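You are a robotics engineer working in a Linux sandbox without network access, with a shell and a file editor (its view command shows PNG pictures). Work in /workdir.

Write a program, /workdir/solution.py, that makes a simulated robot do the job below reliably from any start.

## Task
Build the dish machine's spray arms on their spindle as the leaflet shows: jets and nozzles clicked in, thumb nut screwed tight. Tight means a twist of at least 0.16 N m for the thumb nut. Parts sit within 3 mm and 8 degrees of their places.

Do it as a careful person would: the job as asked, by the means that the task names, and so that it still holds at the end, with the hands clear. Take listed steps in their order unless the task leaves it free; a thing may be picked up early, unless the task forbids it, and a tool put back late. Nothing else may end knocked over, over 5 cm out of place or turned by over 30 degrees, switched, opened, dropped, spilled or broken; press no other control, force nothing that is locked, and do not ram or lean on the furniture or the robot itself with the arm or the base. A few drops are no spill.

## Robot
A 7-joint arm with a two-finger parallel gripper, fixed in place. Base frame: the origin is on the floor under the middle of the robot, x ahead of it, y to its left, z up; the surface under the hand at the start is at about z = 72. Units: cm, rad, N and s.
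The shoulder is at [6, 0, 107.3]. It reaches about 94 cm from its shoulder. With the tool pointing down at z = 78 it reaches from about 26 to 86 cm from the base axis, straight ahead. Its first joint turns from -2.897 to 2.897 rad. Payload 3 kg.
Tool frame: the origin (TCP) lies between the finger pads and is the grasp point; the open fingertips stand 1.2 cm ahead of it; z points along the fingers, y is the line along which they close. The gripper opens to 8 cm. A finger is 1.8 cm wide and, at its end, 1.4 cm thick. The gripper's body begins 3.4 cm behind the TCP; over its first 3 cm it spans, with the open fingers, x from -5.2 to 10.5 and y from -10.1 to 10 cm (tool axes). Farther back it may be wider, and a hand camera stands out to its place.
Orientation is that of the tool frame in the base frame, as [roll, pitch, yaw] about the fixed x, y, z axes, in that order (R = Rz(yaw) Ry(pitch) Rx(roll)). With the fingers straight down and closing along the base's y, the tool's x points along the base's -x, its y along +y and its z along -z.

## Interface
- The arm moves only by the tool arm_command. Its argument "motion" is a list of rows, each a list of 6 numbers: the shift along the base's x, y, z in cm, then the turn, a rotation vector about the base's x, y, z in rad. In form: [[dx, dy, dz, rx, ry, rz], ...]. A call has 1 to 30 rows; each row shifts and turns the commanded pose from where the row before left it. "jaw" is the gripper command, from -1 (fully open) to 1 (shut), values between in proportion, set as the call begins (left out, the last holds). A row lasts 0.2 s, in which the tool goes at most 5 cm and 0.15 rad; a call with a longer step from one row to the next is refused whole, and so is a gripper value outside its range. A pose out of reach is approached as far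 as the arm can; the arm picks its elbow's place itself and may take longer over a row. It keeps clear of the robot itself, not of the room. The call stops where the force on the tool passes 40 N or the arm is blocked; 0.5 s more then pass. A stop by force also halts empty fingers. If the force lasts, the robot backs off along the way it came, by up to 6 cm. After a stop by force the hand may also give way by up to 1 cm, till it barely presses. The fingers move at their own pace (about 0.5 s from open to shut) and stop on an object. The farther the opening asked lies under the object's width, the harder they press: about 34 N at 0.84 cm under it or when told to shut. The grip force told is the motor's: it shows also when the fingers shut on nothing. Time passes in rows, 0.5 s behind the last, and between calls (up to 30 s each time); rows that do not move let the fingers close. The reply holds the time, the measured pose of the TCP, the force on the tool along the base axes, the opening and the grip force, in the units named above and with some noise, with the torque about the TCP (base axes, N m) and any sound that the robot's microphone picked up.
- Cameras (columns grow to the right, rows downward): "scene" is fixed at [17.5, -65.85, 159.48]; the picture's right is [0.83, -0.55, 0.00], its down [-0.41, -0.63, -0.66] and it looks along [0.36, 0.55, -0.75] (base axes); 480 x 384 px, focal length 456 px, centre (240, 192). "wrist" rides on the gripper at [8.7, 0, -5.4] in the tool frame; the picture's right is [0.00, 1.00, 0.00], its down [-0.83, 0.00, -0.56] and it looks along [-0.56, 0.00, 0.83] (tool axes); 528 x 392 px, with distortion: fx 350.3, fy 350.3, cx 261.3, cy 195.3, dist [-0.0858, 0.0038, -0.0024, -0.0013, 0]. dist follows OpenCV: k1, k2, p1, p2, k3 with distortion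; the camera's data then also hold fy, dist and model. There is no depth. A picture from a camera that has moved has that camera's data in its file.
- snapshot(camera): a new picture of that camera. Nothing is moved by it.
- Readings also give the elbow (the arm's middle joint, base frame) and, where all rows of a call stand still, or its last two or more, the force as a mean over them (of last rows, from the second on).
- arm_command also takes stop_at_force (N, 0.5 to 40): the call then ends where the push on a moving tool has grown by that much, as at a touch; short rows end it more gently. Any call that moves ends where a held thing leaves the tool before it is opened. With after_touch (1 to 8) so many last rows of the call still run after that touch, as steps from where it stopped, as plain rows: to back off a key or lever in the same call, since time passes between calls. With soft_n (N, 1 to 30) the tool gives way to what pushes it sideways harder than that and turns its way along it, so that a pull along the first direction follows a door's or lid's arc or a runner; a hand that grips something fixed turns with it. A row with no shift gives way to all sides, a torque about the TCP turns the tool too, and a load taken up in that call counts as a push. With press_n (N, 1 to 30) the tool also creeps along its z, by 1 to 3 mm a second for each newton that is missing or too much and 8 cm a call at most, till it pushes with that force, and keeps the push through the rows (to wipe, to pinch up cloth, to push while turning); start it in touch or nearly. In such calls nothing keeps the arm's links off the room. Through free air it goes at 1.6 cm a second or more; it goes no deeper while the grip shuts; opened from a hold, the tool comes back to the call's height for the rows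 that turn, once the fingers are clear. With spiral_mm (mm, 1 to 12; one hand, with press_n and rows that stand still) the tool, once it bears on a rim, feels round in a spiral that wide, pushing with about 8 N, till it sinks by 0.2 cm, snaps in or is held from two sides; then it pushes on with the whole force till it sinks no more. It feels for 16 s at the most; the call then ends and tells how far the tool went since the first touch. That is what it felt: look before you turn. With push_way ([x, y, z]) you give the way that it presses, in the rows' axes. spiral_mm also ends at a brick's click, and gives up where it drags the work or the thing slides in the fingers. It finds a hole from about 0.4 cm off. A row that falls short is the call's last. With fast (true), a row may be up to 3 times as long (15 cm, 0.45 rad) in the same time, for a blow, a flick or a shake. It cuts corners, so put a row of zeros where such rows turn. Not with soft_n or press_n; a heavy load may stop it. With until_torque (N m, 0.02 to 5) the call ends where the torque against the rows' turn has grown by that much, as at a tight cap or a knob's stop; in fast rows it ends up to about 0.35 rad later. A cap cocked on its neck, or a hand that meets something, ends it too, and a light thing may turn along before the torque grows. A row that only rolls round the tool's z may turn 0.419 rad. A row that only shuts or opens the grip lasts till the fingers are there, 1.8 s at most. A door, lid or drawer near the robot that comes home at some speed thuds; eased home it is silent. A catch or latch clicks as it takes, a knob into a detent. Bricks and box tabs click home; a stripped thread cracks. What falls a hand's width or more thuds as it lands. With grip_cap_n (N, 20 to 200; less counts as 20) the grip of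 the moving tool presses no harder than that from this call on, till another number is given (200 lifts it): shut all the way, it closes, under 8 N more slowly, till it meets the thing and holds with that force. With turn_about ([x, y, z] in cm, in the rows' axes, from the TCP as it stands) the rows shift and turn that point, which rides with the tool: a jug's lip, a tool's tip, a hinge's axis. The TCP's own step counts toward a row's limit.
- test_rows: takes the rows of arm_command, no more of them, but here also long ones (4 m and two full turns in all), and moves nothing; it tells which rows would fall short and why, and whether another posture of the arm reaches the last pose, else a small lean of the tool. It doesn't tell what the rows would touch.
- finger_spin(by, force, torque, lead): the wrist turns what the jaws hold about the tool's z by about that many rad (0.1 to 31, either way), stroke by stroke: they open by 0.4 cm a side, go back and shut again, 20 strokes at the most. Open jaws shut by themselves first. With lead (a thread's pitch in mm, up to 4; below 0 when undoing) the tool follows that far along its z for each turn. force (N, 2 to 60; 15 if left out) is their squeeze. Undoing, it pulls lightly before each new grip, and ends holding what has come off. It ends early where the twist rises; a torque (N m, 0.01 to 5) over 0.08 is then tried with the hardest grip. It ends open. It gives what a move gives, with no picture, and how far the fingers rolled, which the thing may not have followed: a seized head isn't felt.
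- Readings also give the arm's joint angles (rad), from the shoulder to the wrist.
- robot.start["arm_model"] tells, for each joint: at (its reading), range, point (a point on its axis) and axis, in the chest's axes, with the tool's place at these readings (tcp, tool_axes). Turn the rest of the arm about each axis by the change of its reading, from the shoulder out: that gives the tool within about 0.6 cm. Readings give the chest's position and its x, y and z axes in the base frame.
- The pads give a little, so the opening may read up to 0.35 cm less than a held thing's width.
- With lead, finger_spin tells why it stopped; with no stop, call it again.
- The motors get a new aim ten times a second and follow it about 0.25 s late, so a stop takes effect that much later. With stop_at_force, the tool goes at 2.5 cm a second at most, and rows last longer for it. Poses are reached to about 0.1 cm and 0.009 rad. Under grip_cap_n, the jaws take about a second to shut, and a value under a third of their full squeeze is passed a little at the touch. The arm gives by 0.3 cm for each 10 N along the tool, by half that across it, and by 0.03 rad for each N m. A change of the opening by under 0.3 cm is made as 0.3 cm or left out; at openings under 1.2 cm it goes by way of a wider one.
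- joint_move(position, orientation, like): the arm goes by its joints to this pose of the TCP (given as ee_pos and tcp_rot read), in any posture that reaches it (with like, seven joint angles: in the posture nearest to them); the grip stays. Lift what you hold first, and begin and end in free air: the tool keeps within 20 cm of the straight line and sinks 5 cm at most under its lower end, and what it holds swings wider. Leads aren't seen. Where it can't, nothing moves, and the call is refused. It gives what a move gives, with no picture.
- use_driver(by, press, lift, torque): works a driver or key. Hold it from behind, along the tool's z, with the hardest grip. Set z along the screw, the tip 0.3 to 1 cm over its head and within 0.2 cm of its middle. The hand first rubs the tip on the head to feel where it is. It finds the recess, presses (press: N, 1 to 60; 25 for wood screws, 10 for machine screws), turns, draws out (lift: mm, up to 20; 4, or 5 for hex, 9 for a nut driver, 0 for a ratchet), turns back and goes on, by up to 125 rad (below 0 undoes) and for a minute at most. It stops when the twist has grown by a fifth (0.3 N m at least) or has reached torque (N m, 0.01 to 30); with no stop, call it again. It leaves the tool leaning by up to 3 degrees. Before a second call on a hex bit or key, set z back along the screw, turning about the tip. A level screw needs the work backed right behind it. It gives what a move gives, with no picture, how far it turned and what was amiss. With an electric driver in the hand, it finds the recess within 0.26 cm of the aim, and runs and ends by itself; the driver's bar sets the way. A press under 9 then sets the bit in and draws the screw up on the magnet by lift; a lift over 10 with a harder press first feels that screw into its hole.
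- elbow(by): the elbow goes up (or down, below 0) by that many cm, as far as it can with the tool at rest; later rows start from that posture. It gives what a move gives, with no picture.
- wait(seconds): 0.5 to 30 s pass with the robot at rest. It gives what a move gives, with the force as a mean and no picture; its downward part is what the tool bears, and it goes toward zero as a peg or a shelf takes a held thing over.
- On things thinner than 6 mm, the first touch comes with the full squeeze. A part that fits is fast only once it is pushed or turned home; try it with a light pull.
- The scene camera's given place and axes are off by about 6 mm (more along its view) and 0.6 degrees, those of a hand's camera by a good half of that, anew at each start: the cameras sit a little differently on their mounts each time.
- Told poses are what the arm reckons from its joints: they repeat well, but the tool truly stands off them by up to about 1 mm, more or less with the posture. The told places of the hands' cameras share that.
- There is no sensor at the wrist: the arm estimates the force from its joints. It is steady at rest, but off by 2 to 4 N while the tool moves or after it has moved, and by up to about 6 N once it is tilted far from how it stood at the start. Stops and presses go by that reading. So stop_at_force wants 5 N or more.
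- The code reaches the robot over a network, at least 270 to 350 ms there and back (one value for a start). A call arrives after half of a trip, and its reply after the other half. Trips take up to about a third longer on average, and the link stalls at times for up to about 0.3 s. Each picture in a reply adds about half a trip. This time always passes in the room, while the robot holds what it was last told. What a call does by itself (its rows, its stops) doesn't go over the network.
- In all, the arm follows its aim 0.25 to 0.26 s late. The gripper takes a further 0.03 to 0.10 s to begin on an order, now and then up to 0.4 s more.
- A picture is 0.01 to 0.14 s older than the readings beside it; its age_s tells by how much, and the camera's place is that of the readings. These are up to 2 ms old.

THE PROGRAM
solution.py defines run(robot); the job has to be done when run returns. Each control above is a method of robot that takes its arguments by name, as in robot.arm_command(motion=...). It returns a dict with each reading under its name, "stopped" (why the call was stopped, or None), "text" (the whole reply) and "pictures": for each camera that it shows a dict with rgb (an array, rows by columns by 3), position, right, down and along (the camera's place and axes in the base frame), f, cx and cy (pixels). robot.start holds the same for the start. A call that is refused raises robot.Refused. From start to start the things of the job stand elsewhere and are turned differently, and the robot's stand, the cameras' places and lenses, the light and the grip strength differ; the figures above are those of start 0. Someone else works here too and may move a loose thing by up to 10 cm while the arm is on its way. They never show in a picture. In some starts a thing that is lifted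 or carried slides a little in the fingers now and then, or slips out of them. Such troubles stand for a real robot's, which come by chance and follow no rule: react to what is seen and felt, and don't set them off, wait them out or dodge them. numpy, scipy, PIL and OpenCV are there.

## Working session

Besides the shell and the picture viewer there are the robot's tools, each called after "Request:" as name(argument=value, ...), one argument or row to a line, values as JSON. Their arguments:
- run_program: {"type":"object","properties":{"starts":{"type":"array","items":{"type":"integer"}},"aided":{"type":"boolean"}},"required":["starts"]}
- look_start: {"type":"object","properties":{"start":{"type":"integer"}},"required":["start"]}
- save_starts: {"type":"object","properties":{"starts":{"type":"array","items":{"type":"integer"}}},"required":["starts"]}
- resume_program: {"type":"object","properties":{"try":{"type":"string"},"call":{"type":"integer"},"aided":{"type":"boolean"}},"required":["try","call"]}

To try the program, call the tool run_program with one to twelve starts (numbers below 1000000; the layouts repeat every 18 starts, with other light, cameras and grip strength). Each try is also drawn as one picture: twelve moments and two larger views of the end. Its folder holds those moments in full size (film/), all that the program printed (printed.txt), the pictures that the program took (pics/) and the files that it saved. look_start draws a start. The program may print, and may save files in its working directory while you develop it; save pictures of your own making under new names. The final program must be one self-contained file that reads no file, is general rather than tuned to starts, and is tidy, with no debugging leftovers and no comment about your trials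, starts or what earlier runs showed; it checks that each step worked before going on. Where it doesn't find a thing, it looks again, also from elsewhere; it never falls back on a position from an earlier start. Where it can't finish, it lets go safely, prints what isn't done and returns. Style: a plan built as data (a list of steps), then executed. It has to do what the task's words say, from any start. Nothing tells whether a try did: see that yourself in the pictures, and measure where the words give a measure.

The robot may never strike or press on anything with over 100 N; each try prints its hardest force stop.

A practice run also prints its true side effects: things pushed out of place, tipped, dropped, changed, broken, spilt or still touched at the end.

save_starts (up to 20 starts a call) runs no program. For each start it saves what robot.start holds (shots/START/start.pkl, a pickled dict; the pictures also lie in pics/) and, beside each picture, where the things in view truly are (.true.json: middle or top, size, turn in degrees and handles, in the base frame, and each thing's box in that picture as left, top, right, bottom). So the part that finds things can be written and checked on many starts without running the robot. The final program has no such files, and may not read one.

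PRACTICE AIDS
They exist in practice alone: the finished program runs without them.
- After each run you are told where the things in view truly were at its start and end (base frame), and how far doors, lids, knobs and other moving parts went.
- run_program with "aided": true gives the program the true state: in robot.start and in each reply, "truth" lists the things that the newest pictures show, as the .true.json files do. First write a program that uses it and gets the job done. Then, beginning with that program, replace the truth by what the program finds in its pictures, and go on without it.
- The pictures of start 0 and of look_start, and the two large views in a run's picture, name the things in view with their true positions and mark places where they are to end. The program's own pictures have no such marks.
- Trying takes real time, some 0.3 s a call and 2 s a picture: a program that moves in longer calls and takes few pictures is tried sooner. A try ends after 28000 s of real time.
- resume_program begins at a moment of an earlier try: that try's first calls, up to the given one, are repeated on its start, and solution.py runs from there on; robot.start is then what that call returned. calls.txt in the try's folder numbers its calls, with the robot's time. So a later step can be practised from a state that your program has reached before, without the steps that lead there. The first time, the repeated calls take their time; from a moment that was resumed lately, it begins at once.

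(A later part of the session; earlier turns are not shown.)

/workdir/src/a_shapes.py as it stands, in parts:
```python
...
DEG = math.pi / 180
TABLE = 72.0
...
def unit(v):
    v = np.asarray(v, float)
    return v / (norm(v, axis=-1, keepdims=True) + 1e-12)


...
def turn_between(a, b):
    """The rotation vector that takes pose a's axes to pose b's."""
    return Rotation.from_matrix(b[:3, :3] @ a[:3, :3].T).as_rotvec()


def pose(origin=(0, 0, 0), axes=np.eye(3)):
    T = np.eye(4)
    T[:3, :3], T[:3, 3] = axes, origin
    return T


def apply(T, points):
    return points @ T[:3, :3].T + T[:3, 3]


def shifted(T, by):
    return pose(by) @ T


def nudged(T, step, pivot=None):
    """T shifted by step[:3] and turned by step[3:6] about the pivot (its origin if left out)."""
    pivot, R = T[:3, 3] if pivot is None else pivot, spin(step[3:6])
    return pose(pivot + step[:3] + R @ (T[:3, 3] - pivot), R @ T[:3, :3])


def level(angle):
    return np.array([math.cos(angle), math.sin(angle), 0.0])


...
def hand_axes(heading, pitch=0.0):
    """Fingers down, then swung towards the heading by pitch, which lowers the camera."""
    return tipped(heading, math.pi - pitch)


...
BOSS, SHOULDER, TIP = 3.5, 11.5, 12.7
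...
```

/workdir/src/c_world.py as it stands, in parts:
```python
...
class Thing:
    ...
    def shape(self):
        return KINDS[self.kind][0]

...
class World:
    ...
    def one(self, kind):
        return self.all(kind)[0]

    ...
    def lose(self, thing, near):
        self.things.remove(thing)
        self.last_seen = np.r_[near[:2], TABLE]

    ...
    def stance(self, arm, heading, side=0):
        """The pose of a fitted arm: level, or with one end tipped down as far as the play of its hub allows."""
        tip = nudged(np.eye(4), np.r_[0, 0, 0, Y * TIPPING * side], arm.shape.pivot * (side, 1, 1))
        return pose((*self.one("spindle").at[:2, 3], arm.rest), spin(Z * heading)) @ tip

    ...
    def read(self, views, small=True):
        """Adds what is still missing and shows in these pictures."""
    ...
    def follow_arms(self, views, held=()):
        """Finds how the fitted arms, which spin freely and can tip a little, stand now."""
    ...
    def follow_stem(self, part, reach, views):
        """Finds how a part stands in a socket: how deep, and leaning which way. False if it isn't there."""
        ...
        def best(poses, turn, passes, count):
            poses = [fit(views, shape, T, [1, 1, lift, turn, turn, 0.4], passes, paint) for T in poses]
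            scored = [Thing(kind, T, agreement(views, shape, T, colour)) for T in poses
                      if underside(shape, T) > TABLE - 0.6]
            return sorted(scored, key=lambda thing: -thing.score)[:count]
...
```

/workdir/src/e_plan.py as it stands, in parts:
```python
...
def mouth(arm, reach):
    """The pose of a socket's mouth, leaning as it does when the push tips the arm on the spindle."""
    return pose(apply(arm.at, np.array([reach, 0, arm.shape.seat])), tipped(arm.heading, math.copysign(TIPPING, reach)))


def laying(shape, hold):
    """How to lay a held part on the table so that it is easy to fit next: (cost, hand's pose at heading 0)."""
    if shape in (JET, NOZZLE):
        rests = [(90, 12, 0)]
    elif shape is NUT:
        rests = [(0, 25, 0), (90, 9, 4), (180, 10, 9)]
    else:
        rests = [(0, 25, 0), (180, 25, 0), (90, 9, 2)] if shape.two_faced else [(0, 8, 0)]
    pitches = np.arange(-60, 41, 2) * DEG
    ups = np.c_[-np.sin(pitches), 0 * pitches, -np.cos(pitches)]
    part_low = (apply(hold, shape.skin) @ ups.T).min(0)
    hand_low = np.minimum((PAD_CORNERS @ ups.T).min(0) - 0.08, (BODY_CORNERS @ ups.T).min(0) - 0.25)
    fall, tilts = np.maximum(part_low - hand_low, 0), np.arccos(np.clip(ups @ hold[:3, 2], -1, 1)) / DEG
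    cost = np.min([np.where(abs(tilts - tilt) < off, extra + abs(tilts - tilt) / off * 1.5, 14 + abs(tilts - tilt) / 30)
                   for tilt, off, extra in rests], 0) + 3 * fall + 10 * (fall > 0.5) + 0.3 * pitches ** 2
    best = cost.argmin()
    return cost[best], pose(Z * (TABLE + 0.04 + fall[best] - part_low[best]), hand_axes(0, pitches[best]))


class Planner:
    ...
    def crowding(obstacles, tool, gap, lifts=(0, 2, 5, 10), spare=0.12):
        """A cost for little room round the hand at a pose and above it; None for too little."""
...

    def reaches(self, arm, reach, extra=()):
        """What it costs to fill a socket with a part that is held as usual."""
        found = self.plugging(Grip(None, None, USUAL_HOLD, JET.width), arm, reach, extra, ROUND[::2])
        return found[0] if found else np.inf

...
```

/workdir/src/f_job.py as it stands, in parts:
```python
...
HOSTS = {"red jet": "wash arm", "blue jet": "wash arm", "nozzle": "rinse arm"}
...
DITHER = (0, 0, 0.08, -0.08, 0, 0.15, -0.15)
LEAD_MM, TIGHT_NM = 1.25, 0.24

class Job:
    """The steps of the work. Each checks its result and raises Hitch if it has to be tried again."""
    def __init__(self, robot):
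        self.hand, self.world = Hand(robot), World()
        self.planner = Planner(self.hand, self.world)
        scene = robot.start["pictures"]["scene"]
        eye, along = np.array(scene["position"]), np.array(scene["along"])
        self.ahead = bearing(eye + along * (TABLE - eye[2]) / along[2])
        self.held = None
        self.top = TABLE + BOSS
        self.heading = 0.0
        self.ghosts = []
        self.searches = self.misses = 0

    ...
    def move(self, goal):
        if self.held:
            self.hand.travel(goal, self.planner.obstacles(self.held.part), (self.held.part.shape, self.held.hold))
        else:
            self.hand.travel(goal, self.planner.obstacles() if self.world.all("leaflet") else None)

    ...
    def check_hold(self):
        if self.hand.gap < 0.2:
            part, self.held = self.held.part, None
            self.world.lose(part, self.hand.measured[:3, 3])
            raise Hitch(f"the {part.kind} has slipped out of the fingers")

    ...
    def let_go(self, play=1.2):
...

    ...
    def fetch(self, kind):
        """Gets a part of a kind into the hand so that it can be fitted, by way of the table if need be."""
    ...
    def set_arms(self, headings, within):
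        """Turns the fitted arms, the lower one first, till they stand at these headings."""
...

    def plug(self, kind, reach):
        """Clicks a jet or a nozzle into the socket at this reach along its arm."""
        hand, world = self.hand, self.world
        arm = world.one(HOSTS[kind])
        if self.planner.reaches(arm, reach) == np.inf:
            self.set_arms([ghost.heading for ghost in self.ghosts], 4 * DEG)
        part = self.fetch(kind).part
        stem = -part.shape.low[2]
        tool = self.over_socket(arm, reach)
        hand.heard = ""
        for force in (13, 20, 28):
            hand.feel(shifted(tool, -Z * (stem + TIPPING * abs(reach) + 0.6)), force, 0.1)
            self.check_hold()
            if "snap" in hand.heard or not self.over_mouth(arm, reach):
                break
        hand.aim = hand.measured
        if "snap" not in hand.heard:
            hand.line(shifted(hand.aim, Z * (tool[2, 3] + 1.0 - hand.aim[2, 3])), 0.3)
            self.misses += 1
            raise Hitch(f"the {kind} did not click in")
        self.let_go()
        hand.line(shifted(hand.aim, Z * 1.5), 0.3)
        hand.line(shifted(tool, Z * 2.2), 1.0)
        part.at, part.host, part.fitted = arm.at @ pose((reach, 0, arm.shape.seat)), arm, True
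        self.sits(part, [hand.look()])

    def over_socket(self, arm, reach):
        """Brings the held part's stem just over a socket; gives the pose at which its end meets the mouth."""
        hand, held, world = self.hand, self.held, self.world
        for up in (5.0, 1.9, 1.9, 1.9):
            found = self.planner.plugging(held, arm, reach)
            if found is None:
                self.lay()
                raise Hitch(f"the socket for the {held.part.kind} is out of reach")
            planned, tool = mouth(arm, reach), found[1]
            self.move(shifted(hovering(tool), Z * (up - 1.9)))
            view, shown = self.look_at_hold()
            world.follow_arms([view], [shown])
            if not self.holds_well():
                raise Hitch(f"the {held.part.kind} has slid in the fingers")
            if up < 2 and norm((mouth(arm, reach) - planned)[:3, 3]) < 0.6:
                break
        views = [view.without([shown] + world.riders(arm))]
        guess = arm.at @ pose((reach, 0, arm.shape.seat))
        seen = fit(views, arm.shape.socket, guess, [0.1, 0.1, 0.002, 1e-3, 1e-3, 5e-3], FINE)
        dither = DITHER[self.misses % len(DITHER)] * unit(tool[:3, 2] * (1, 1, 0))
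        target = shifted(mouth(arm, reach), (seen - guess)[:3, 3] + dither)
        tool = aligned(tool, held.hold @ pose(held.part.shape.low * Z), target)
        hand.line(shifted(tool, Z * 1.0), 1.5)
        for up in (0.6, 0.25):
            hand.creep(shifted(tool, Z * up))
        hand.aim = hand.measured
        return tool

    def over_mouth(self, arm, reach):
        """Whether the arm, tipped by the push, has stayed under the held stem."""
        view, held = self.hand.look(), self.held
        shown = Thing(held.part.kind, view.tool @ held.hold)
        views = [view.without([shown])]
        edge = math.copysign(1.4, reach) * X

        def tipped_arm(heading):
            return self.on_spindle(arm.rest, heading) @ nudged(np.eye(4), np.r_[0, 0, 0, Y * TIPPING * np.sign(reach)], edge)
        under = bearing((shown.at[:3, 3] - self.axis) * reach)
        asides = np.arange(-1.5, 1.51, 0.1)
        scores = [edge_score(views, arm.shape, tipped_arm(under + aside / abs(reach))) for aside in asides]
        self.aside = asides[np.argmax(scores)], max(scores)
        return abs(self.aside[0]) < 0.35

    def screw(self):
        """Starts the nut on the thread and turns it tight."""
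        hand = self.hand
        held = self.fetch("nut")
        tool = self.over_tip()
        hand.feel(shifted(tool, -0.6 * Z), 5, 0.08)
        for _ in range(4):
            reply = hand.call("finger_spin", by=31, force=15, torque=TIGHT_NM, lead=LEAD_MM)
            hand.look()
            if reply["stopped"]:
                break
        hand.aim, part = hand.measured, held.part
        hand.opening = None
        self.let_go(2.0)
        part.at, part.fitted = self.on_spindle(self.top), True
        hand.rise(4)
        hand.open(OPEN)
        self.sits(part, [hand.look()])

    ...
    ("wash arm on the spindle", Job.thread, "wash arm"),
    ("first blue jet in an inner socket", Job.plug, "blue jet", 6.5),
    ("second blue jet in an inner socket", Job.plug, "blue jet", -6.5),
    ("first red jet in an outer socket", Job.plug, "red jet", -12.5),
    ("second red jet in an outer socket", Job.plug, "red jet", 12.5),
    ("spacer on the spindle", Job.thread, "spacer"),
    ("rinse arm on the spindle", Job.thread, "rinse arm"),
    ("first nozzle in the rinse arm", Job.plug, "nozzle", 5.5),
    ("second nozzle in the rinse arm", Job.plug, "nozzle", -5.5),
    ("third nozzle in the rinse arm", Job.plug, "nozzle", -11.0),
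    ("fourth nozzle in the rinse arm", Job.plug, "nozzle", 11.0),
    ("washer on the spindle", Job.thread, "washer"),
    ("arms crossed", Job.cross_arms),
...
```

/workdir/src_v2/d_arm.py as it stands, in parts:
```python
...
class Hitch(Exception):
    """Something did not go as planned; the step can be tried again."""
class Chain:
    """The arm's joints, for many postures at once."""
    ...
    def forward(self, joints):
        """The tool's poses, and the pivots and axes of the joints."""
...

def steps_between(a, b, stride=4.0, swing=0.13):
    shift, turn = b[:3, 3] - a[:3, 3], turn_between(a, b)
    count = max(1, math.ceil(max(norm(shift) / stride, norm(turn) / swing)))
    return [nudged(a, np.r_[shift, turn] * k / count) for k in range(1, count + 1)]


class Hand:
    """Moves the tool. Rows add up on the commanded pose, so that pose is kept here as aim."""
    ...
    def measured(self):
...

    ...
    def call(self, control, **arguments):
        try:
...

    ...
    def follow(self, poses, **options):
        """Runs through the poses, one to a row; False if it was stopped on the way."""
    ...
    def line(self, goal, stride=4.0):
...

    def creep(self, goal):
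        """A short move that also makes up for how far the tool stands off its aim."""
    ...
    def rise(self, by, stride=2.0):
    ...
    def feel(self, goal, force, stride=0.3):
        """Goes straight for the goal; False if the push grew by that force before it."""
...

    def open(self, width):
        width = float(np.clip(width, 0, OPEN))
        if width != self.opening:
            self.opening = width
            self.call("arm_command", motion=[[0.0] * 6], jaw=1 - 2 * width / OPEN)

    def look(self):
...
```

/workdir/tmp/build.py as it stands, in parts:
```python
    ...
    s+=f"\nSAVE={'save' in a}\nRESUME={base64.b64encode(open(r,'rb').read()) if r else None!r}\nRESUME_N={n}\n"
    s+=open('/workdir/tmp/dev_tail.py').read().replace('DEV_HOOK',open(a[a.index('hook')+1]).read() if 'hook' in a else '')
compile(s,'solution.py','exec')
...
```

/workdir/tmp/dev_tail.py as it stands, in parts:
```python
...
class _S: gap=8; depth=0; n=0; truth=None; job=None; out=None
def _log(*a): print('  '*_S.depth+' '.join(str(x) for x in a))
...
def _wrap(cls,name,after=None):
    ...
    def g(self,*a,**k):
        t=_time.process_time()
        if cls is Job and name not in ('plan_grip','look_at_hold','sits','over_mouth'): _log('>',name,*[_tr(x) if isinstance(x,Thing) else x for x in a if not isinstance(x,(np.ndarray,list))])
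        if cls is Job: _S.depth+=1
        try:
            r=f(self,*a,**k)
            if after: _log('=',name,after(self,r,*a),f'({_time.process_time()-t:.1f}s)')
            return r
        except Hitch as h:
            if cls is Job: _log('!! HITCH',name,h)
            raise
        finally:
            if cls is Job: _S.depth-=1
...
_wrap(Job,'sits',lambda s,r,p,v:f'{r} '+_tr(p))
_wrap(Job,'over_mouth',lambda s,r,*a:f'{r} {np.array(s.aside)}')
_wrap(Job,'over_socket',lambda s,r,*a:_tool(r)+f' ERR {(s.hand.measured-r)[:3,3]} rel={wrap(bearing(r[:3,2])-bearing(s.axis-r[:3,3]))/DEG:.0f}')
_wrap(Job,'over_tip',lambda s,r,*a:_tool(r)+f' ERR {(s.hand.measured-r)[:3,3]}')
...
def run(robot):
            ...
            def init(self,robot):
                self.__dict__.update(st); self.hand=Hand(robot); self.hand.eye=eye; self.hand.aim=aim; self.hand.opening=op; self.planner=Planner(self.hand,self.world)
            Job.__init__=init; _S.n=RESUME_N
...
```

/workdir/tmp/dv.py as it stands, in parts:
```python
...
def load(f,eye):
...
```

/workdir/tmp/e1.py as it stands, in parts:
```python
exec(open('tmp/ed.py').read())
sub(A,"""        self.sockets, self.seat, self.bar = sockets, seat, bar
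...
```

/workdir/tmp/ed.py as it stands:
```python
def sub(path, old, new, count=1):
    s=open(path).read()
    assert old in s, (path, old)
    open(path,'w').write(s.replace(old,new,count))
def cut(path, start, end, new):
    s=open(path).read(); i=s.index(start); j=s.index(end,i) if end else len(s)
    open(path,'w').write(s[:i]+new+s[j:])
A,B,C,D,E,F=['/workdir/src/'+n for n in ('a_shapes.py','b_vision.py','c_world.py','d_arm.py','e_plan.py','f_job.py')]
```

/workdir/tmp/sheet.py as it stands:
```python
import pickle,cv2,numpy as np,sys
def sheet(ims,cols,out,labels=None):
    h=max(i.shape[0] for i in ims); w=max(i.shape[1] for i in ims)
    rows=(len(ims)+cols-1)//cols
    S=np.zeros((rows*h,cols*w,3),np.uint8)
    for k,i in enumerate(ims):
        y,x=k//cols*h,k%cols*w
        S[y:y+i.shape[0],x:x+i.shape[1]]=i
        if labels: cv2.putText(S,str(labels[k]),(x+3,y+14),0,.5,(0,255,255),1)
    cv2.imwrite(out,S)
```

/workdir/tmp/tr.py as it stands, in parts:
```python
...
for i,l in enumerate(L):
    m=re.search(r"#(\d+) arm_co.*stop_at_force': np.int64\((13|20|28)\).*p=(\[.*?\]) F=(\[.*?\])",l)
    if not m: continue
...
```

View /workdir/tmp/a.png

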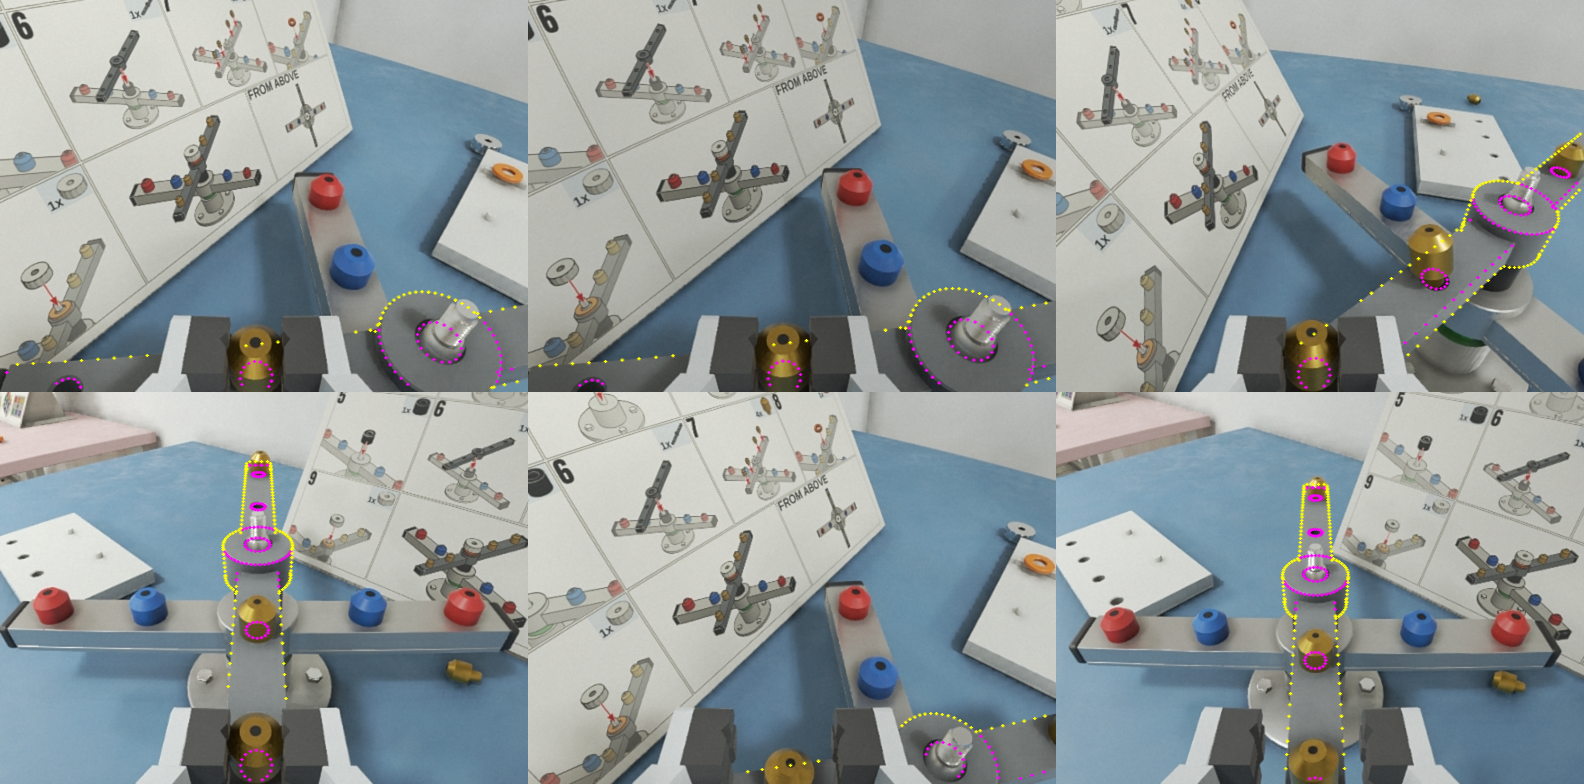

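```bash
cd /workdir && grep -h "stop_at_force\|TRUTH over\|TRUTH up" runs/023_start26/log.txt | sed -e 's/^ *//' -e 's/np.int64//' -e "s/arm_co {'motion'//" | cut -c1-130 | sed -n '3,14p;22,34p'; grep -h -B3 "TRUTH over" runs/023_start26/log.txt | grep arm_co | cut -c1-130
```

```text
#292 : 23, 'stop_at_force': (17)} t=661.9 p=[70.16, 3.42, 83.27] F=[-4.8, -2.4, 3.3] gap=1.37  stopped in row 17 
#299 : 11, 'stop_at_force': (6)} t=679.5 p=[46.93, 33.0, 73.64] F=[-1.7, 1.0, 1.0] gap=1.37   
#308 : 12, 'stop_at_force': (8)} t=696.2 p=[45.98, 33.76, 73.36] F=[-1.3, -0.7, 2.6] gap=2.97   
#319 : 27, 'stop_at_force': (13)} t=718.2 p=[70.12, 3.47, 83.86] F=[-1.3, -0.7, 1.0] gap=1.37  stopped in row 14 
#321 : 20, 'stop_at_force': (17)} t=721.6 p=[70.12, 3.45, 83.63] F=[-1.6, -2.5, 3.3] gap=1.37  stopped in row 11 
TRUTH up z83.4 t8 a0 y-132 r5.37 tan0.14 in0.27 F0.4
TRUTH over z83.4 t8 a0 y-132 r5.37 tan0.14 in0.27 F0.7
#337 : 30, 'stop_at_force': (8)} t=744.0 p=[70.45, 3.15, 85.56] F=[-0.1, 2.5, 2.7] gap=0.0  stopped in row 10 
#339 : 26, 'stop_at_force': (14)} t=747.3 p=[70.57, 3.21, 85.51] F=[0.8, 1.4, 3.4] gap=0.0  stopped in row 10 
#341 : 26, 'stop_at_force': (20)} t=750.8 p=[70.71, 3.33, 85.47] F=[-0.8, 0.7, 4.0] gap=0.0  stopped in row 12 
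#343 : 26, 'stop_at_force': (26)} t=755.0 p=[70.88, 3.37, 85.45] F=[-2.0, -0.1, 5.5] gap=0.0  stopped in row 15 
#345 : 26, 'stop_at_force': (34)} t=760.1 p=[71.01, 3.29, 85.44] F=[-1.6, 0.6, 9.6] gap=0.0  stopped in row 19 
#423 : 11, 'stop_at_force': (6)} t=915.5 p=[46.98, -24.98, 73.44] F=[-2.5, 0.8, 1.8] gap=1.37   
#432 : 12, 'stop_at_force': (8)} t=931.7 p=[47.11, -24.7, 73.47] F=[-3.0, 1.0, 0.9] gap=2.97   
#443 : 30, 'stop_at_force': (13)} t=955.0 p=[58.12, -9.34, 83.47] F=[-1.8, 0.3, 6.5] gap=1.37  stopped in row 18 ['heard: thud']
#445 : 21, 'stop_at_force': (17)} t=959.6 p=[58.26, -9.2, 82.71] F=[-2.9, -0.8, 10.6] gap=1.37  stopped in row 17 
TRUTH up z83.4 t10 a0 y-135 r10.82 tan-0.21 in0.27 F2.2
TRUTH over z83.4 t10 a0 y-135 r10.82 tan-0.21 in0.27 F1.1
#461 : 30, 'stop_at_force': (8)} t=983.8 p=[58.84, -8.98, 85.15] F=[-2.5, 1.4, 1.4] gap=0.0  stopped in row 12 
#463 : 23, 'stop_at_force': (14)} t=987.2 p=[58.79, -9.02, 85.01] F=[-2.3, 0.8, 7.3] gap=0.0  stopped in row 10 
#465 : 22, 'stop_at_force': (20)} t=990.8 p=[59.05, -9.18, 84.99] F=[-0.8, 1.8, 7.4] gap=0.0  stopped in row 12 
#467 : 22, 'stop_at_force': (26)} t=994.8 p=[59.11, -9.21, 85.0] F=[-1.5, 0.0, 9.0] gap=0.0  stopped in row 14 
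#469 : 22, 'stop_at_force': (34)} t=999.4 p=[59.14, -9.22, 84.61] F=[-1.5, 2.4, 2.8] gap=0.0  stopped in row 17: the force on the 
  #334 arm_co {'motion': 3} t=739.5 p=[70.26, 3.48, 85.97] F=[0.1, 3.2, 0.7] gap=0.0   
  #335 arm_co {'motion': 3} t=740.9 p=[70.42, 3.18, 86.14] F=[-1.9, 2.8, 0.7] gap=0.0   
  #459 arm_co {'motion': 3} t=980.2 p=[58.69, -8.96, 86.09] F=[-1.3, 1.8, 1.1] gap=0.0   
```

```bash
cd /workdir
cat > tmp/hk5.py <<'E'
def plug(self,kind,reach):
    hand, world = self.hand, self.world
    out=[]
    def rec(tag):
        r=hand.call('wait',seconds=.5)
        out.append(dict(tag=tag,aim=hand.aim.copy(),at=hand.measured,q=hand.joints,F=r['contact_force'],M=r['moment']))
        _pk.dump((out,hand.robot.start['arm_model'],hand.robot.start['chest position']),open('K.pkl','wb'))
    def test(tool,tag,ways=(-Z,)):
        self.move(shifted(tool,Z*1.5)); hand.feel(shifted(tool,-Z*1),5,.1); hand.aim=hand.measured
        t=hand.aim; hand.line(shifted(t,Z*.3)); 
        for d in (.2,-.3,-.55,-.8,-.55,-.3,.2):
            hand.follow(steps_between(hand.aim,shifted(t,Z*d),.15)+[shifted(t,Z*d)]*2); rec((tag,d))
        hand.rise(3)
    hand.open(0)
    for i,(p,h,pitch) in enumerate((((45,10),0,0),((55,-22),1.2,0),((70,22),-.5,0),((50,20),1.6,-.6),((45,10),0,.5))):
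        test(pose((*p,TABLE+1.2+.5*abs(pitch)),hand_axes(h,pitch)),i)
    for i,h in enumerate((0.8,-0.8,1.5,-1.5,0)):
        with contextlib.suppress(Hitch):
            ax=hand_axes(h,-85*DEG); test(pose(self.axis+Z*(TIP+.35+.9)-ax[:,2]*.4,ax),5+i)
    raise SystemError
Job.plug=plug; _wrap(Job,'plug')
E
python tmp/build.py resume 017_start26 273 hook tmp/hk5.py
```

```text
try 017_start26 call 272
2195 lines
```

Request:
resume_program(
  try="017_start26",
  call=272,
)

```text
start 26: the program ran to its end; ended at 880 s after 134 calls; force stops 0; side effects: none; picture: runs/025_start26/film.png
truly, at the start (base frame, cm): arm bearing middle [49.8, 19.1, 72.5], turned 116.0 degrees; wash arm middle [62.7, 5.8, 73.2], turned -170.0 degrees; arm spacer middle [71.7, 15.9, 73.1], turned -65.0 degrees; rinse arm middle [44.5, -27.8, 73.0], turned 64.0 degrees; thrust washer middle [65.3, -31.0, 74.8], turned -90.0 degrees; red jet middle [51.4, 36.7, 73.0], turned 42.0 degrees; blue jet middle [64.4, 38.8, 73.0], turned 125.0 degrees; blue jet middle [76.4, 20.6, 73.0], turned 175.0 degrees; red jet middle [54.1, -2.5, 73.0], turned 149.0 degrees; rinse nozzle middle [54.8, -7.7, 72.7], turned -125.0 degrees; rinse nozzle middle [70.7, -14.3, 72.7], turned 0.0 degrees; rinse nozzle middle [78.0, -21.4, 72.7], turned -86.0 degrees; rinse nozzle middle [72.7, -33.6, 72.7], turned 71.0 degrees; thumb nut middle [68.4, -39.9, 72.8], turned -30.0 degrees
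truly, at the end (base frame, cm): wash arm middle [66.5, -1.0, 77.7], turned 134.0 degrees; arm spacer middle [66.5, -1.0, 80.0], turned -69.0 degrees; rinse arm middle [66.5, -1.0, 82.1], turned -134.0 degrees; thrust washer middle [65.3, -31.0, 74.8], turned -90.0 degrees; red jet middle [75.1, -9.9, 78.6], turned -127.0 degrees; blue jet middle [61.9, 3.7, 78.6], turned -137.0 degrees; red jet middle [57.8, 8.0, 78.6], turned 149.0 degrees; rinse nozzle middle [43.1, 28.1, 72.8], turned 120.0 degrees; rinse nozzle middle [49.2, -41.1, 72.8], turned -120.0 degrees; rinse nozzle middle [38.5, -50.2, 72.8], turned -150.0 degrees; rinse nozzle middle [62.7, -4.9, 82.9], turned 132.0 degrees; thumb nut middle [68.4, -39.9, 72.8], turned -30.0 degrees; spray arm leaflet middle [91.4, -9.9, 85.3], turned -87.0 degrees; nozzle rack middle [62.5, -27.0, 73.3], turned -90.0 degrees; jet rack middle [62.5, 25.0, 73.2], turned -90.0 degrees
    return f(job,*a)
  File "solution.py", line 2106, in g
    r=f(self,*a,**k)
  File "solution.py", line 2152, in plug
    raise SystemError
SystemError
```

```bash
cd /workdir && export OMP_NUM_THREADS=1 OPENBLAS_NUM_THREADS=1 && cat > tmp/k3.py <<'E'
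exec(open('/workdir/tmp/dv.py').read())
out,model,chest=pickle.load(open('runs/025_start26/K.pkl','rb'))
ch=Chain({'arm_model':model,'chest position':chest})
def jac(q):
    T,p,a=ch.forward(np.array(q)[None]); return np.c_[np.cross(a[0],T[0,:3,3]-p[0]),a[0]].T
rows=[]
for k in range(0,len(out)-6,7):
    g=out[k:k+7]; base=g[0]; J=jac(base['q'])
    b=np.mean([np.r_[(o['at']-o['aim'])[:3,3],turn_between(o['aim'],o['at'])] for o in (g[0],g[-1])],0)
    F0=np.mean([o['F'] for o in (g[0],g[-1])],0)
    for o in g[1:-1]:
        d=np.r_[(o['at']-o['aim'])[:3,3],turn_between(o['aim'],o['at'])]-b; F=np.array(o['F'])-F0
        rows.append((J,d,F,o['tag']))
        if o['tag'][1]==-.8: print(o['tag'],'d',d[:3],d[3:]*1000,'F',F,'M',o['M'],'b',b[:3])
from scipy.optimize import least_squares
def res(x):
    c=np.exp(x); r=[]
    for J,d,F,_ in rows:
        C=J@np.diag(c)@J[:3].T
        W=np.r_[np.ones(3)/.03,np.ones(3)/.002]
        M=np.vstack([C*W[:,None],np.eye(3)/2]); y=np.r_[d*W,F/2]
        f=np.linalg.lstsq(M,y,rcond=None)[0]; r+=list(M@f-y)
    return np.r_[r,(x+11.5)*.2]
s=least_squares(res,np.full(7,-11.5)); print('K Nm/rad',1/np.exp(s.x)/100,'rms',np.sqrt(np.mean(s.fun**2)))
c=np.exp(s.x)
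for J,d,F,t in rows:
    if t[1]==-.8: C=J@np.diag(c)@J[:3].T; print(t,'per 10N up',C[:3,2]*10,C[3:,2]*1e4,'pred',C[:3]@F)
E
python tmp/k3.py
```

```text
(0, -0.8) d [-0.005 -0.01   0.8  ] [ 4.     0.998 -0.397] F [-6.5 -1.4 19.5] M [0.16, -0.1, 0.04] b [-0.015  0.07  -0.02 ]
(1, -0.8) d [0.015 0.01  0.77 ] [ 0.712 -3.693  0.003] F [-7.35  2.2  18.05] M [-0.26, -0.12, -0.01] b [0.015 0.02  0.01 ]
(2, -0.8) d [0.    0.02  0.805] [ 0.963  1.753 -0.   ] F [-9.55 -2.15 15.65] M [-0.14, 0.08, 0.01] b [ 0.     0.01  -0.025]
(3, -0.8) d [-0.005  0.01   0.77 ] [-3.947 -1.769 -0.864] F [-5.6 -2.5 25.3] M [-0.13, -0.03, 0.02] b [0.015 0.    0.02 ]
(4, -0.8) d [-0.01  0.    0.79] [ 3.064 -1.999 -1.499] F [-1.3  -0.75 22.9 ] M [-0.01, 0.1, -0.21] b [0.01 0.01 0.02]
(7, -0.8) d [-0.01   0.     0.775] [-8.404 -5.815 -1.583] F [-5.7   0.05 21.35] M [0.13, -0.19, -0.05] b [ 0.     0.01  -0.005]
(8, -0.8) d [0.005 0.005 0.77 ] [ 9.966 -3.32   2.675] F [-4.9 -1.7 20.7] M [-0.44, -0.14, 0.23] b [-0.005 -0.005  0.01 ]
K Nm/rad [   28.943   288.77  15005.445     1.394    79.176   357.719   974.218] rms 1.067127816886263
(0, -0.8) per 10N up [76.075 24.851 26.241] [  418.767 -1307.264    23.782] pred [-6.894 -2.085 -1.758]
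(1, -0.8) per 10N up [105.041 -39.58   59.06 ] [ -774.506 -1907.579   100.305] pred [ 35.238 -14.321  20.69 ]
(2, -0.8) per 10N up [116.034  55.362 103.275] [  980.097 -2530.74    257.403] pred [42.372 22.129 38.911]
(3, -0.8) per 10N up [74.577 47.351 37.357] [  867.784 -1385.499    24.44 ] pred [80.453 51.054 40.913]
(4, -0.8) per 10N up [73.874 24.48  25.32 ] [  392.385 -1284.751   100.687] pred [135.454  44.671  46.543]
(7, -0.8) per 10N up [ 27.798 -27.69   26.246] [   56.361  -882.236 -1018.332] pred [ 41.919 -41.812  40.052]
(8, -0.8) per 10N up [ 42.927 -44.004  24.831] [-545.021 -942.27  -745.235] pred [ 64.865 -68.87   37.848]
```

```bash
cd /workdir && export OMP_NUM_THREADS=1 OPENBLAS_NUM_THREADS=1 && python - <<'E'
s=open('tmp/k3.py').read()
s=s[:s.index('from scipy.optimize')].replace("        if o['tag'][1]==-.8: print","        if 0: print")+'''
from scipy.optimize import least_squares
def res(x):
    c=np.exp(x); r=[]
    for J,d,F,_ in rows:
        C=J@np.diag(c)@J[:3].T
        f=np.linalg.solve(C[:3],d[:3]); r+=list((f-F)/1.5)+list((C[3:]@f-d[3:])/.003)
    return np.r_[r,(x+11.5)*.5]
s=least_squares(res,np.full(7,-11.5)); print('K Nm/rad',1/np.exp(s.x)/100,'rms',np.sqrt(np.mean(s.fun**2)))
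c=np.exp(s.x)
for J,d,F,t in rows:
    if t[1]==-.8: C=J@np.diag(c)@J[:3].T; print(t,'per 10N up',C[:3,2]*10,C[3:,2]*1e4,'pred',np.linalg.solve(C[:3],d[:3]),F)
for J,d,F,t in rows[:5]+rows[10:15]: print(t,d[:3],F)
'''
open('tmp/k3.py','w').write(s)
E
python tmp/k3.py
```

```text
K Nm/rad [  42.336  268.205 8826.747    2.596   79.466  907.168  985.696] rms 1.4495787414565482
(0, -0.8) per 10N up [41.097 13.434 14.394] [ 227.457 -708.928   12.739] pred [-7.943 -2.105 25.198] [-6.5 -1.4 19.5]
(1, -0.8) per 10N up [ 56.739 -21.365  32.255] [ -419.001 -1033.87     53.858] pred [-7.66   3.418 15.977] [-7.35  2.2  18.05]
(2, -0.8) per 10N up [62.708 29.917 56.32 ] [  531.774 -1370.46    138.241] pred [-9.985 -3.432 13.083] [-9.55 -2.15 15.65]
(3, -0.8) per 10N up [40.325 25.595 20.497] [ 470.69  -752.036   14.416] pred [-6.834 -3.035 17.612] [-5.6 -2.5 25.3]
(4, -0.8) per 10N up [39.906 13.255 13.894] [ 213.936 -696.733   54.072] pred [-7.783 -2.321 25.137] [-1.3  -0.75 22.9 ]
(7, -0.8) per 10N up [ 15.276 -14.956  14.784] [  24.057 -488.891 -542.817] pred [-10.85    0.04   11.776] [-5.7   0.05 21.35]
(8, -0.8) per 10N up [ 23.279 -23.733  13.748] [-292.737 -510.064 -406.21 ] pred [-8.755  0.041 15.456] [-4.9 -1.7 20.7]
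(0, -0.3) [-0.005 -0.01   0.3  ] [-3.4 -0.9  8.2]
(0, -0.55) [-0.005 -0.01   0.55 ] [-4.9 -1.1 13.7]
(0, -0.8) [-0.005 -0.01   0.8  ] [-6.5 -1.4 19.5]
(0, -0.55) [-0.005 -0.01   0.55 ] [-4.8 -1.3 13.6]
(0, -0.3) [-0.005 -0.01   0.3  ] [-3.5 -1.   8.3]
(2, -0.3) [-0.01   0.02   0.305] [-4.65 -0.55  5.55]
(2, -0.55) [-0.01   0.02   0.555] [-6.55 -1.25  9.45]
(2, -0.8) [0.    0.02  0.805] [-9.55 -2.15 15.65]
(2, -0.55) [0.    0.02  0.555] [-6.65 -1.15  9.55]
(2, -0.3) [0.    0.02  0.305] [-4.45 -0.45  5.45]
```

```bash
cd /workdir && export OMP_NUM_THREADS=1 OPENBLAS_NUM_THREADS=1 && python - <<'E'
s=open('tmp/k3.py').read()
s=s[:s.index('from scipy.optimize')]+'''
from scipy.optimize import least_squares
def res(x):
    c=np.exp(x); r=[]
    for J,d,F,_ in rows:
        w=np.linalg.solve(J@np.diag(c)@J.T,d); r+=list((w[:3]-F)/1.)+list(w[3:]/30)
    return np.r_[r,(x+11.)*.5]
s=least_squares(res,np.full(7,-11.)); print('K Nm/rad',1/np.exp(s.x)/100,'rms',np.sqrt(np.mean(s.fun**2)))
c=np.exp(s.x)
for J,d,F,t in rows:
    if t[1]==-.8: C=J@np.diag(c)@J.T; print(t,'per 10N up',C[:3,2]*10,C[3:,2]*1e4,'pred',np.linalg.solve(C,d),F)
print([ (np.round(o['q'],2)) for o in out[::7]])
'''
open('tmp/k3.py','w').write(s)
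E
python tmp/k3.py
```

```text
K Nm/rad [   2.555  244.493 9959.131    2.02     0.413   57.361    1.14 ] rms 2.963334222596326
(0, -0.8) per 10N up [53.014 17.182 18.508] [ 293.06  -922.394    6.917] pred [  -4.117   -1.025   28.835 -175.78   258.306   -3.059] [-6.5 -1.4 19.5]
(1, -0.8) per 10N up [ 73.034 -27.559  41.368] [ -544.012 -1337.146    68.319] pred [-6.499  2.916 14.552  9.529 25.494 -0.048] [-7.35  2.2  18.05]
(2, -0.8) per 10N up [80.716 38.443 72.175] [  684.529 -1770.523   177.781] pred [ -8.558  -2.958  10.518  13.28  -25.017  -0.059] [-9.55 -2.15 15.65]
(3, -0.8) per 10N up [56.692 30.864 27.558] [  414.076 -1068.65    548.915] pred [ -5.813  -3.225  12.812  70.257 -37.048  27.403] [-5.6 -2.5 25.3]
(4, -0.8) per 10N up [51.272 16.979 17.751] [ 272.723 -896.333   73.673] pred [ -7.433  -1.67   21.098 -24.862 -56.31  -11.48 ] [-1.3  -0.75 22.9 ]
(7, -0.8) per 10N up [ 69.254 -25.938  53.539] [-1327.411 -2621.307   858.513] pred [ -6.797  -1.974   9.028 167.115 -22.598 124.12 ] [-5.7   0.05 21.35]
(8, -0.8) per 10N up [ 74.613 -22.841  66.257] [ 2089.097  -249.955 -2847.732] pred [  -5.932    1.33     7.598 -111.017  -14.525  -72.185] [-4.9 -1.7 20.7]
[array([ 0.35,  0.46, -0.04,  2.63,  0.22,  0.05,  0.08]), array([-0.32,  0.63, -0.08,  2.2 ,  0.15,  0.32, -1.73]), array([ 0.44,  0.9 , -0.12,  1.62,  0.16,  0.62,  0.74]), array([ 0.58,  0.63, -0.02,  2.13, -0.69,  0.84, -0.46]), array([ 0.44,  0.48, -0.17,  2.45, -2.84,  0.27, -3.14]), array([ 2.79, -1.23, -2.19,  1.56, -1.9 ,  2.31, -0.6 ]), array([ 2.25, -1.09, -2.46,  1.57,  0.69,  1.45,  0.82])]
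```

```bash
cd /workdir
cat > tmp/e2.py <<'E'
exec(open('tmp/ed.py').read())
sub(D,'''    def open(self, width):''','''    def press(self, by, force):
        """Pushes down on what it touches. Under that load the arm yields outwards, so the aim slants inwards."""
        inward = -unit(self.aim[:3, 3] * (1, 1, 0))
        return self.feel(shifted(self.aim, by * (YIELD * inward - Z)), force, 0.1)

    def open(self, width):''')
sub(D,'''def steps_between(a, b''','''YIELD = 0.15


def steps_between(a, b''')
sub(E,'''def laying(shape, hold):''','''def crown(shape):
    """Where the TCP stands, in a jet's or nozzle's frame, while the fingertips bear on the cone round its top."""
    return Z * (shape.high[2] + 0.97)


def laying(shape, hold):''')
sub(E,'''    def reaches(self, arm''','''    def pressing(self, part, reach):
        """The best pose of the hand, fingers down and astride the arm's length, on a part in a socket; or None."""
        obstacles, turns = self.obstacles(part), np.arange(0, 360, 15) * DEG
        axes = mouth(part.host, reach)[:3, :3]
        tools = [pose(apply(part.at, crown(part.shape)), axes @ hand_axes(turn)) for turn in turns]
        found = self.best(tools, 6 * abs(np.sin(turns)),
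                          lambda index: self.crowding(obstacles, tools[index], part.shape.width, (-1, 0, 2, 5), -0.3))
        return found and tools[found[1]]

    def reaches(self, arm''')
cut(F,'''    def plug(self, kind, reach):''','''    def over_socket(self''','''    def plug(self, kind, reach):
        """Clicks a jet or a nozzle into the socket at this reach along its arm."""
        world = self.world
        arm = world.one(HOSTS[kind])
        if self.standing is None:
            self.set_in(kind, arm, reach)
        part = self.standing
        if "snap" not in self.hand.heard:
            self.press_home(part, reach)
        part.at, self.standing = arm.at @ pose((reach, 0, arm.shape.seat)), None

    def set_in(self, kind, arm, reach):
        """Sets a part's stem into a socket, pushes as hard as the grip allows, and lets go."""
        hand, world = self.hand, self.world
        if self.planner.reaches(arm, reach) == np.inf:
            self.set_arms([ghost.heading for ghost in self.ghosts], 4 * DEG)
        part = self.fetch(kind).part
        stem = -part.shape.low[2]
        tool = self.over_socket(arm, reach)
        resting, pushed = arm.at, world.stance(arm, arm.heading, np.sign(reach))
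        socket = pose((reach, 0, arm.shape.seat))
        sink = ((resting - pushed) @ socket)[2, 3]
        hand.heard = ""
        way = [shifted(tool, WIGGLE * math.sin(k * math.pi / 3) * level(arm.heading) - down * Z)
               for k, down in enumerate(np.arange(0, sink + 0.2, 0.05))]
        hand.follow(way, stop_at_force=8)
        hand.feel(shifted(tool, -Z * (sink + stem + 0.4)), 8, 0.1)
        self.check_hold()
        depth = (tool - hand.measured)[2, 3] - sink
        self.depth = depth
        if "snap" not in hand.heard and ENTERED < depth < stem - 0.1:
            hand.press(stem - depth + 0.75, 20)
            self.check_hold()
        elif "snap" not in hand.heard:
            hand.aim = hand.measured
            hand.line(shifted(hand.aim, Z * (tool[2, 3] + 1.0 - hand.aim[2, 3])), 0.3)
            self.misses += 1
            raise Hitch(f"the {kind} missed its socket")
        hand.aim = hand.measured
        hand.line(nudged(hand.aim, np.r_[Z * sink, 0, 0, 0]), 0.15)
        self.let_go(0.8)
        part.host, part.fitted, self.standing = arm, True, part
        part.at = arm.at @ shifted(socket, Z * (0 if "snap" in hand.heard else 0.4))
        hand.line(shifted(tool, Z * 2.2), 0.5)

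    def press_home(self, part, reach):
        """Takes the cone of a part that stands in a socket between the fingertips, rights it and presses it in."""
        hand, world, arm = self.hand, self.world, part.host
        top = crown(part.shape)
        for up in (4.0, 1.2):
            tool = self.planner.pressing(part, reach)
            if tool is None:
                raise Hitch(f"the fingers have no room to press on the {part.kind}")
            self.move(shifted(tool, Z * up))
            hand.open(0.72 * part.shape.width)
            self.look_at_stem(part, reach)
        tool = pose(apply(part.at, top - 0.97 * Z) + 0.97 * Z, tool[:3, :3])
        for up in (0.6, 0.35):
            hand.creep(shifted(tool, Z * up))
        hand.line(shifted(tool, -0.12 * Z), 0.1)
        for force in (6, 26, 26, 32):
            upright = world.stance(arm, arm.heading, np.sign(reach)) @ pose((reach, 0, arm.shape.seat + 0.4))
            hand.line(shifted(hand.aim, apply(upright - part.at, Z * part.shape.high[2]) * (1, 1, 0)), 0.08)
            if force < 10:
                hand.feel(shifted(hand.aim, -2.0 * Z), force, 0.1)
            else:
                hand.press(2.0, force)
            if "snap" in hand.heard:
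                break
            self.look_at_stem(part, reach)
        hand.aim = hand.measured
        hand.rise(3, 0.4)
        if "snap" not in hand.heard:
            raise Hitch(f"the {part.kind} did not click in")

    def look_at_stem(self, part, reach):
        views = [self.hand.look()]
        self.world.follow_arms(views)
        if not self.world.follow_stem(part, reach, views):
            self.standing = None
            self.world.lose(part, part.middle)
            raise Hitch(f"the {part.kind} has fallen out of its socket")

''')
cut(F,'''    def over_mouth(self''','''    def screw(self''','')
sub(F,'''        self.held = None
        self.top''','''        self.held = self.standing = None
        self.top''')
sub(F,"LEAD_MM, TIGHT_NM","WIGGLE, ENTERED = 0.12, 0.08\nLEAD_MM, TIGHT_NM")
cut(F,'''    ("first blue jet in''','''    ("spacer on''','''    ("first blue jet in an inner socket", Job.plug, "blue jet", 6.5),
    ("first red jet in an outer socket", Job.plug, "red jet", -12.5),
    ("second red jet in an outer socket", Job.plug, "red jet", 12.5),
    ("second blue jet in an inner socket", Job.plug, "blue jet", -6.5),
''')
cut(F,'''    ("second nozzle in''','''    ("washer on''','''    ("second nozzle in the rinse arm", Job.plug, "nozzle", -11.0),
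    ("third nozzle in the rinse arm", Job.plug, "nozzle", 11.0),
    ("fourth nozzle in the rinse arm", Job.plug, "nozzle", -5.5),
''')
T='/workdir/tmp/dev_tail.py'
sub(T,"_wrap(Job,'over_mouth',lambda s,r,*a:f'{r} {np.array(s.aside)}')\n",'''_wrap(Job,'set_in'); _wrap(Job,'press_home')
def _lean(p,reach):
    l=inv(p.host.at)@p.at; return f"in={p.host.shape.seat-apply(l,p.shape.low*Z)[2]:.2f} lean r{l[0,2]*np.sign(reach)/DEG:.0f} t{l[1,2]*np.sign(reach)/DEG:.0f} s={p.score:.2f}"
_wrap(World,'follow_stem',lambda s,r,p,reach,v:f'{r} '+_lean(p,reach))
def _state(hand):
    if not _S.truth: return ''
    p=hand.measured[:3,3]
    c=[x for x in _S.truth if x['name'] in('rinse nozzle','red jet','blue jet')]
    if not c: return ''
    n=min(c,key=lambda x:norm(p-x['centre'])); noz=n['name']=='rinse nozzle'
    a=[x for x in _S.truth if x['name']==('rinse arm' if noz else 'wash arm')]
    if not a: return ''
    a=a[0]; y=a['yaw']*DEG; v=np.array(n['centre'])-a['centre']; r=v@level(y)
    deep=(83.67 if noz else 79.6)-n['centre'][2]-a['tilt']*DEG*(abs(r)-1.4)
    return f"t{n['tilt']} a{a['tilt']} y{a['yaw']:.0f} r{abs(r):.2f} tan{np.sign(r)*v@level(y+math.pi/2):.2f} in{deep:.2f}"
def _spy(name):
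    f=getattr(Hand,name)
    def g(self,*a,**k):
        r=f(self,*a,**k); who=_sys._getframe(1).f_code.co_name
        if who in('set_in','press_home') and _S.truth:
            self.look(); _log('TRUTH',who,name,a[1],_state(self),'SNAP' if 'snap' in self.heard else '')
        return r
    setattr(Hand,name,g)
_spy('feel'); _spy('press')
''')
sub(T,"'over_mouth')","'look_at_stem')")
sub(T,"self.__dict__.update(st);","self.standing=None; self.__dict__.update(st);")
sub(T,"_wrap(Job,'set_in');","_wrap(Job,'set_in',lambda s,r,*a:f'depth={s.depth:.2f}');")
E
python tmp/e2.py && python tmp/undef.py; cat > tmp/hk6.py <<'E'
PLAN=PLAN[:15]
_p=Hand.press
def _weak(self,by,force):
    return _p(self,by,11 if _sys._getframe(1).f_code.co_name=='set_in' else force)
import types
def _pp(self,by,force):
    who=_sys._getframe(1).f_code.co_name
    r=_p(self,by,9 if who=='set_in' else force); self.look(); _log('TRUTH',who,'press',force,_state(self),'SNAP' if 'snap' in self.heard else ''); return r
Hand.press=_pp
E
python tmp/build.py save resume 017_start26 273 hook tmp/hk6.py
```

```text
unused local around __init__
unused local start __init__
unused local face __init__
unused local middle __init__
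unused local out __init__
unused local way __init__
unused local stops __init__
unused local around bore_score
unused local rows calibrate
unused local light calibrate
unused local fingers calibrate
unused local spread __init__
unused local spread nearest_views
unused local centre follow_arms
unused local above follow_arms
unused local outward unwind
unused local band closings
unused local first closings
unused local crown closings
unused local tilts laying
unused local heading working_arms
unused local laid spot
unused local turns turning
unused local spots turning
unused local pitch turning
unused local end turning
unused local reach turning
unused local heading turning
unused local strain check
unused local aside sweep
unused local across uncover
unused local above sits
unused local views over_mouth
unused local tipped_arm over_mouth
unused local under over_mouth
unused globals {'SAVE', 'RESUME', 'RESUME_N', 'run'}
unused methods ['follow_stem']
long lines [942, 986, 1430, 1984, 2064]
try 017_start26 call 272
2271 lines
```

Request:
resume_program(
  try="017_start26",
  call=272,
  aided=true,
)

```text
start 26: the program ran to its end; ended at 912 s after 158 calls; force stops 0; side effects: none; picture: runs/026_start26/film.png
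truly, at the start (base frame, cm): arm bearing middle [49.8, 19.1, 72.5], turned 116.0 degrees; wash arm middle [62.7, 5.8, 73.2], turned -170.0 degrees; arm spacer middle [71.7, 15.9, 73.1], turned -65.0 degrees; rinse arm middle [44.5, -27.8, 73.0], turned 64.0 degrees; thrust washer middle [65.3, -31.0, 74.8], turned -90.0 degrees; red jet middle [51.4, 36.7, 73.0], turned 42.0 degrees; blue jet middle [64.4, 38.8, 73.0], turned 125.0 degrees; blue jet middle [76.4, 20.6, 73.0], turned 175.0 degrees; red jet middle [54.1, -2.5, 73.0], turned 149.0 degrees; rinse nozzle middle [54.8, -7.7, 72.7], turned -125.0 degrees; rinse nozzle middle [70.7, -14.3, 72.7], turned 0.0 degrees; rinse nozzle middle [78.0, -21.4, 72.7], turned -86.0 degrees; rinse nozzle middle [72.7, -33.6, 72.7], turned 71.0 degrees; thumb nut middle [68.4, -39.9, 72.8], turned -30.0 degrees
truly, at the end (base frame, cm): rinse arm middle [66.5, -1.0, 82.1], turned -134.0 degrees; thrust washer middle [65.3, -31.0, 74.8], turned -90.0 degrees; red jet middle [75.1, -10.0, 78.6], turned -127.0 degrees; rinse nozzle middle [47.7, 33.0, 72.8], turned -60.0 degrees; rinse nozzle middle [38.5, -50.2, 72.8], turned -150.0 degrees; thumb nut middle [68.4, -39.9, 72.8], turned -30.0 degrees; jet rack middle [62.5, 25.0, 73.2], turned -90.0 degrees
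second nozzle in the rinse arm: the nozzle has fallen out of its socket
second nozzle in the rinse arm: the nozzle missed its socket
second nozzle in the rinse arm: the nozzle missed its socket
second nozzle in the rinse arm: the nozzle missed its socket
second nozzle in the rinse arm: the nozzle missed its socket
second nozzle in the rinse arm: the nozzle missed its socket
second nozzle in the rinse arm: the nozzle missed its socket
second nozzle in the rinse arm: the nozzle missed its socket
Not done: second nozzle in the rinse arm; third nozzle in the rinse arm; fourth nozzle in the rinse arm
```

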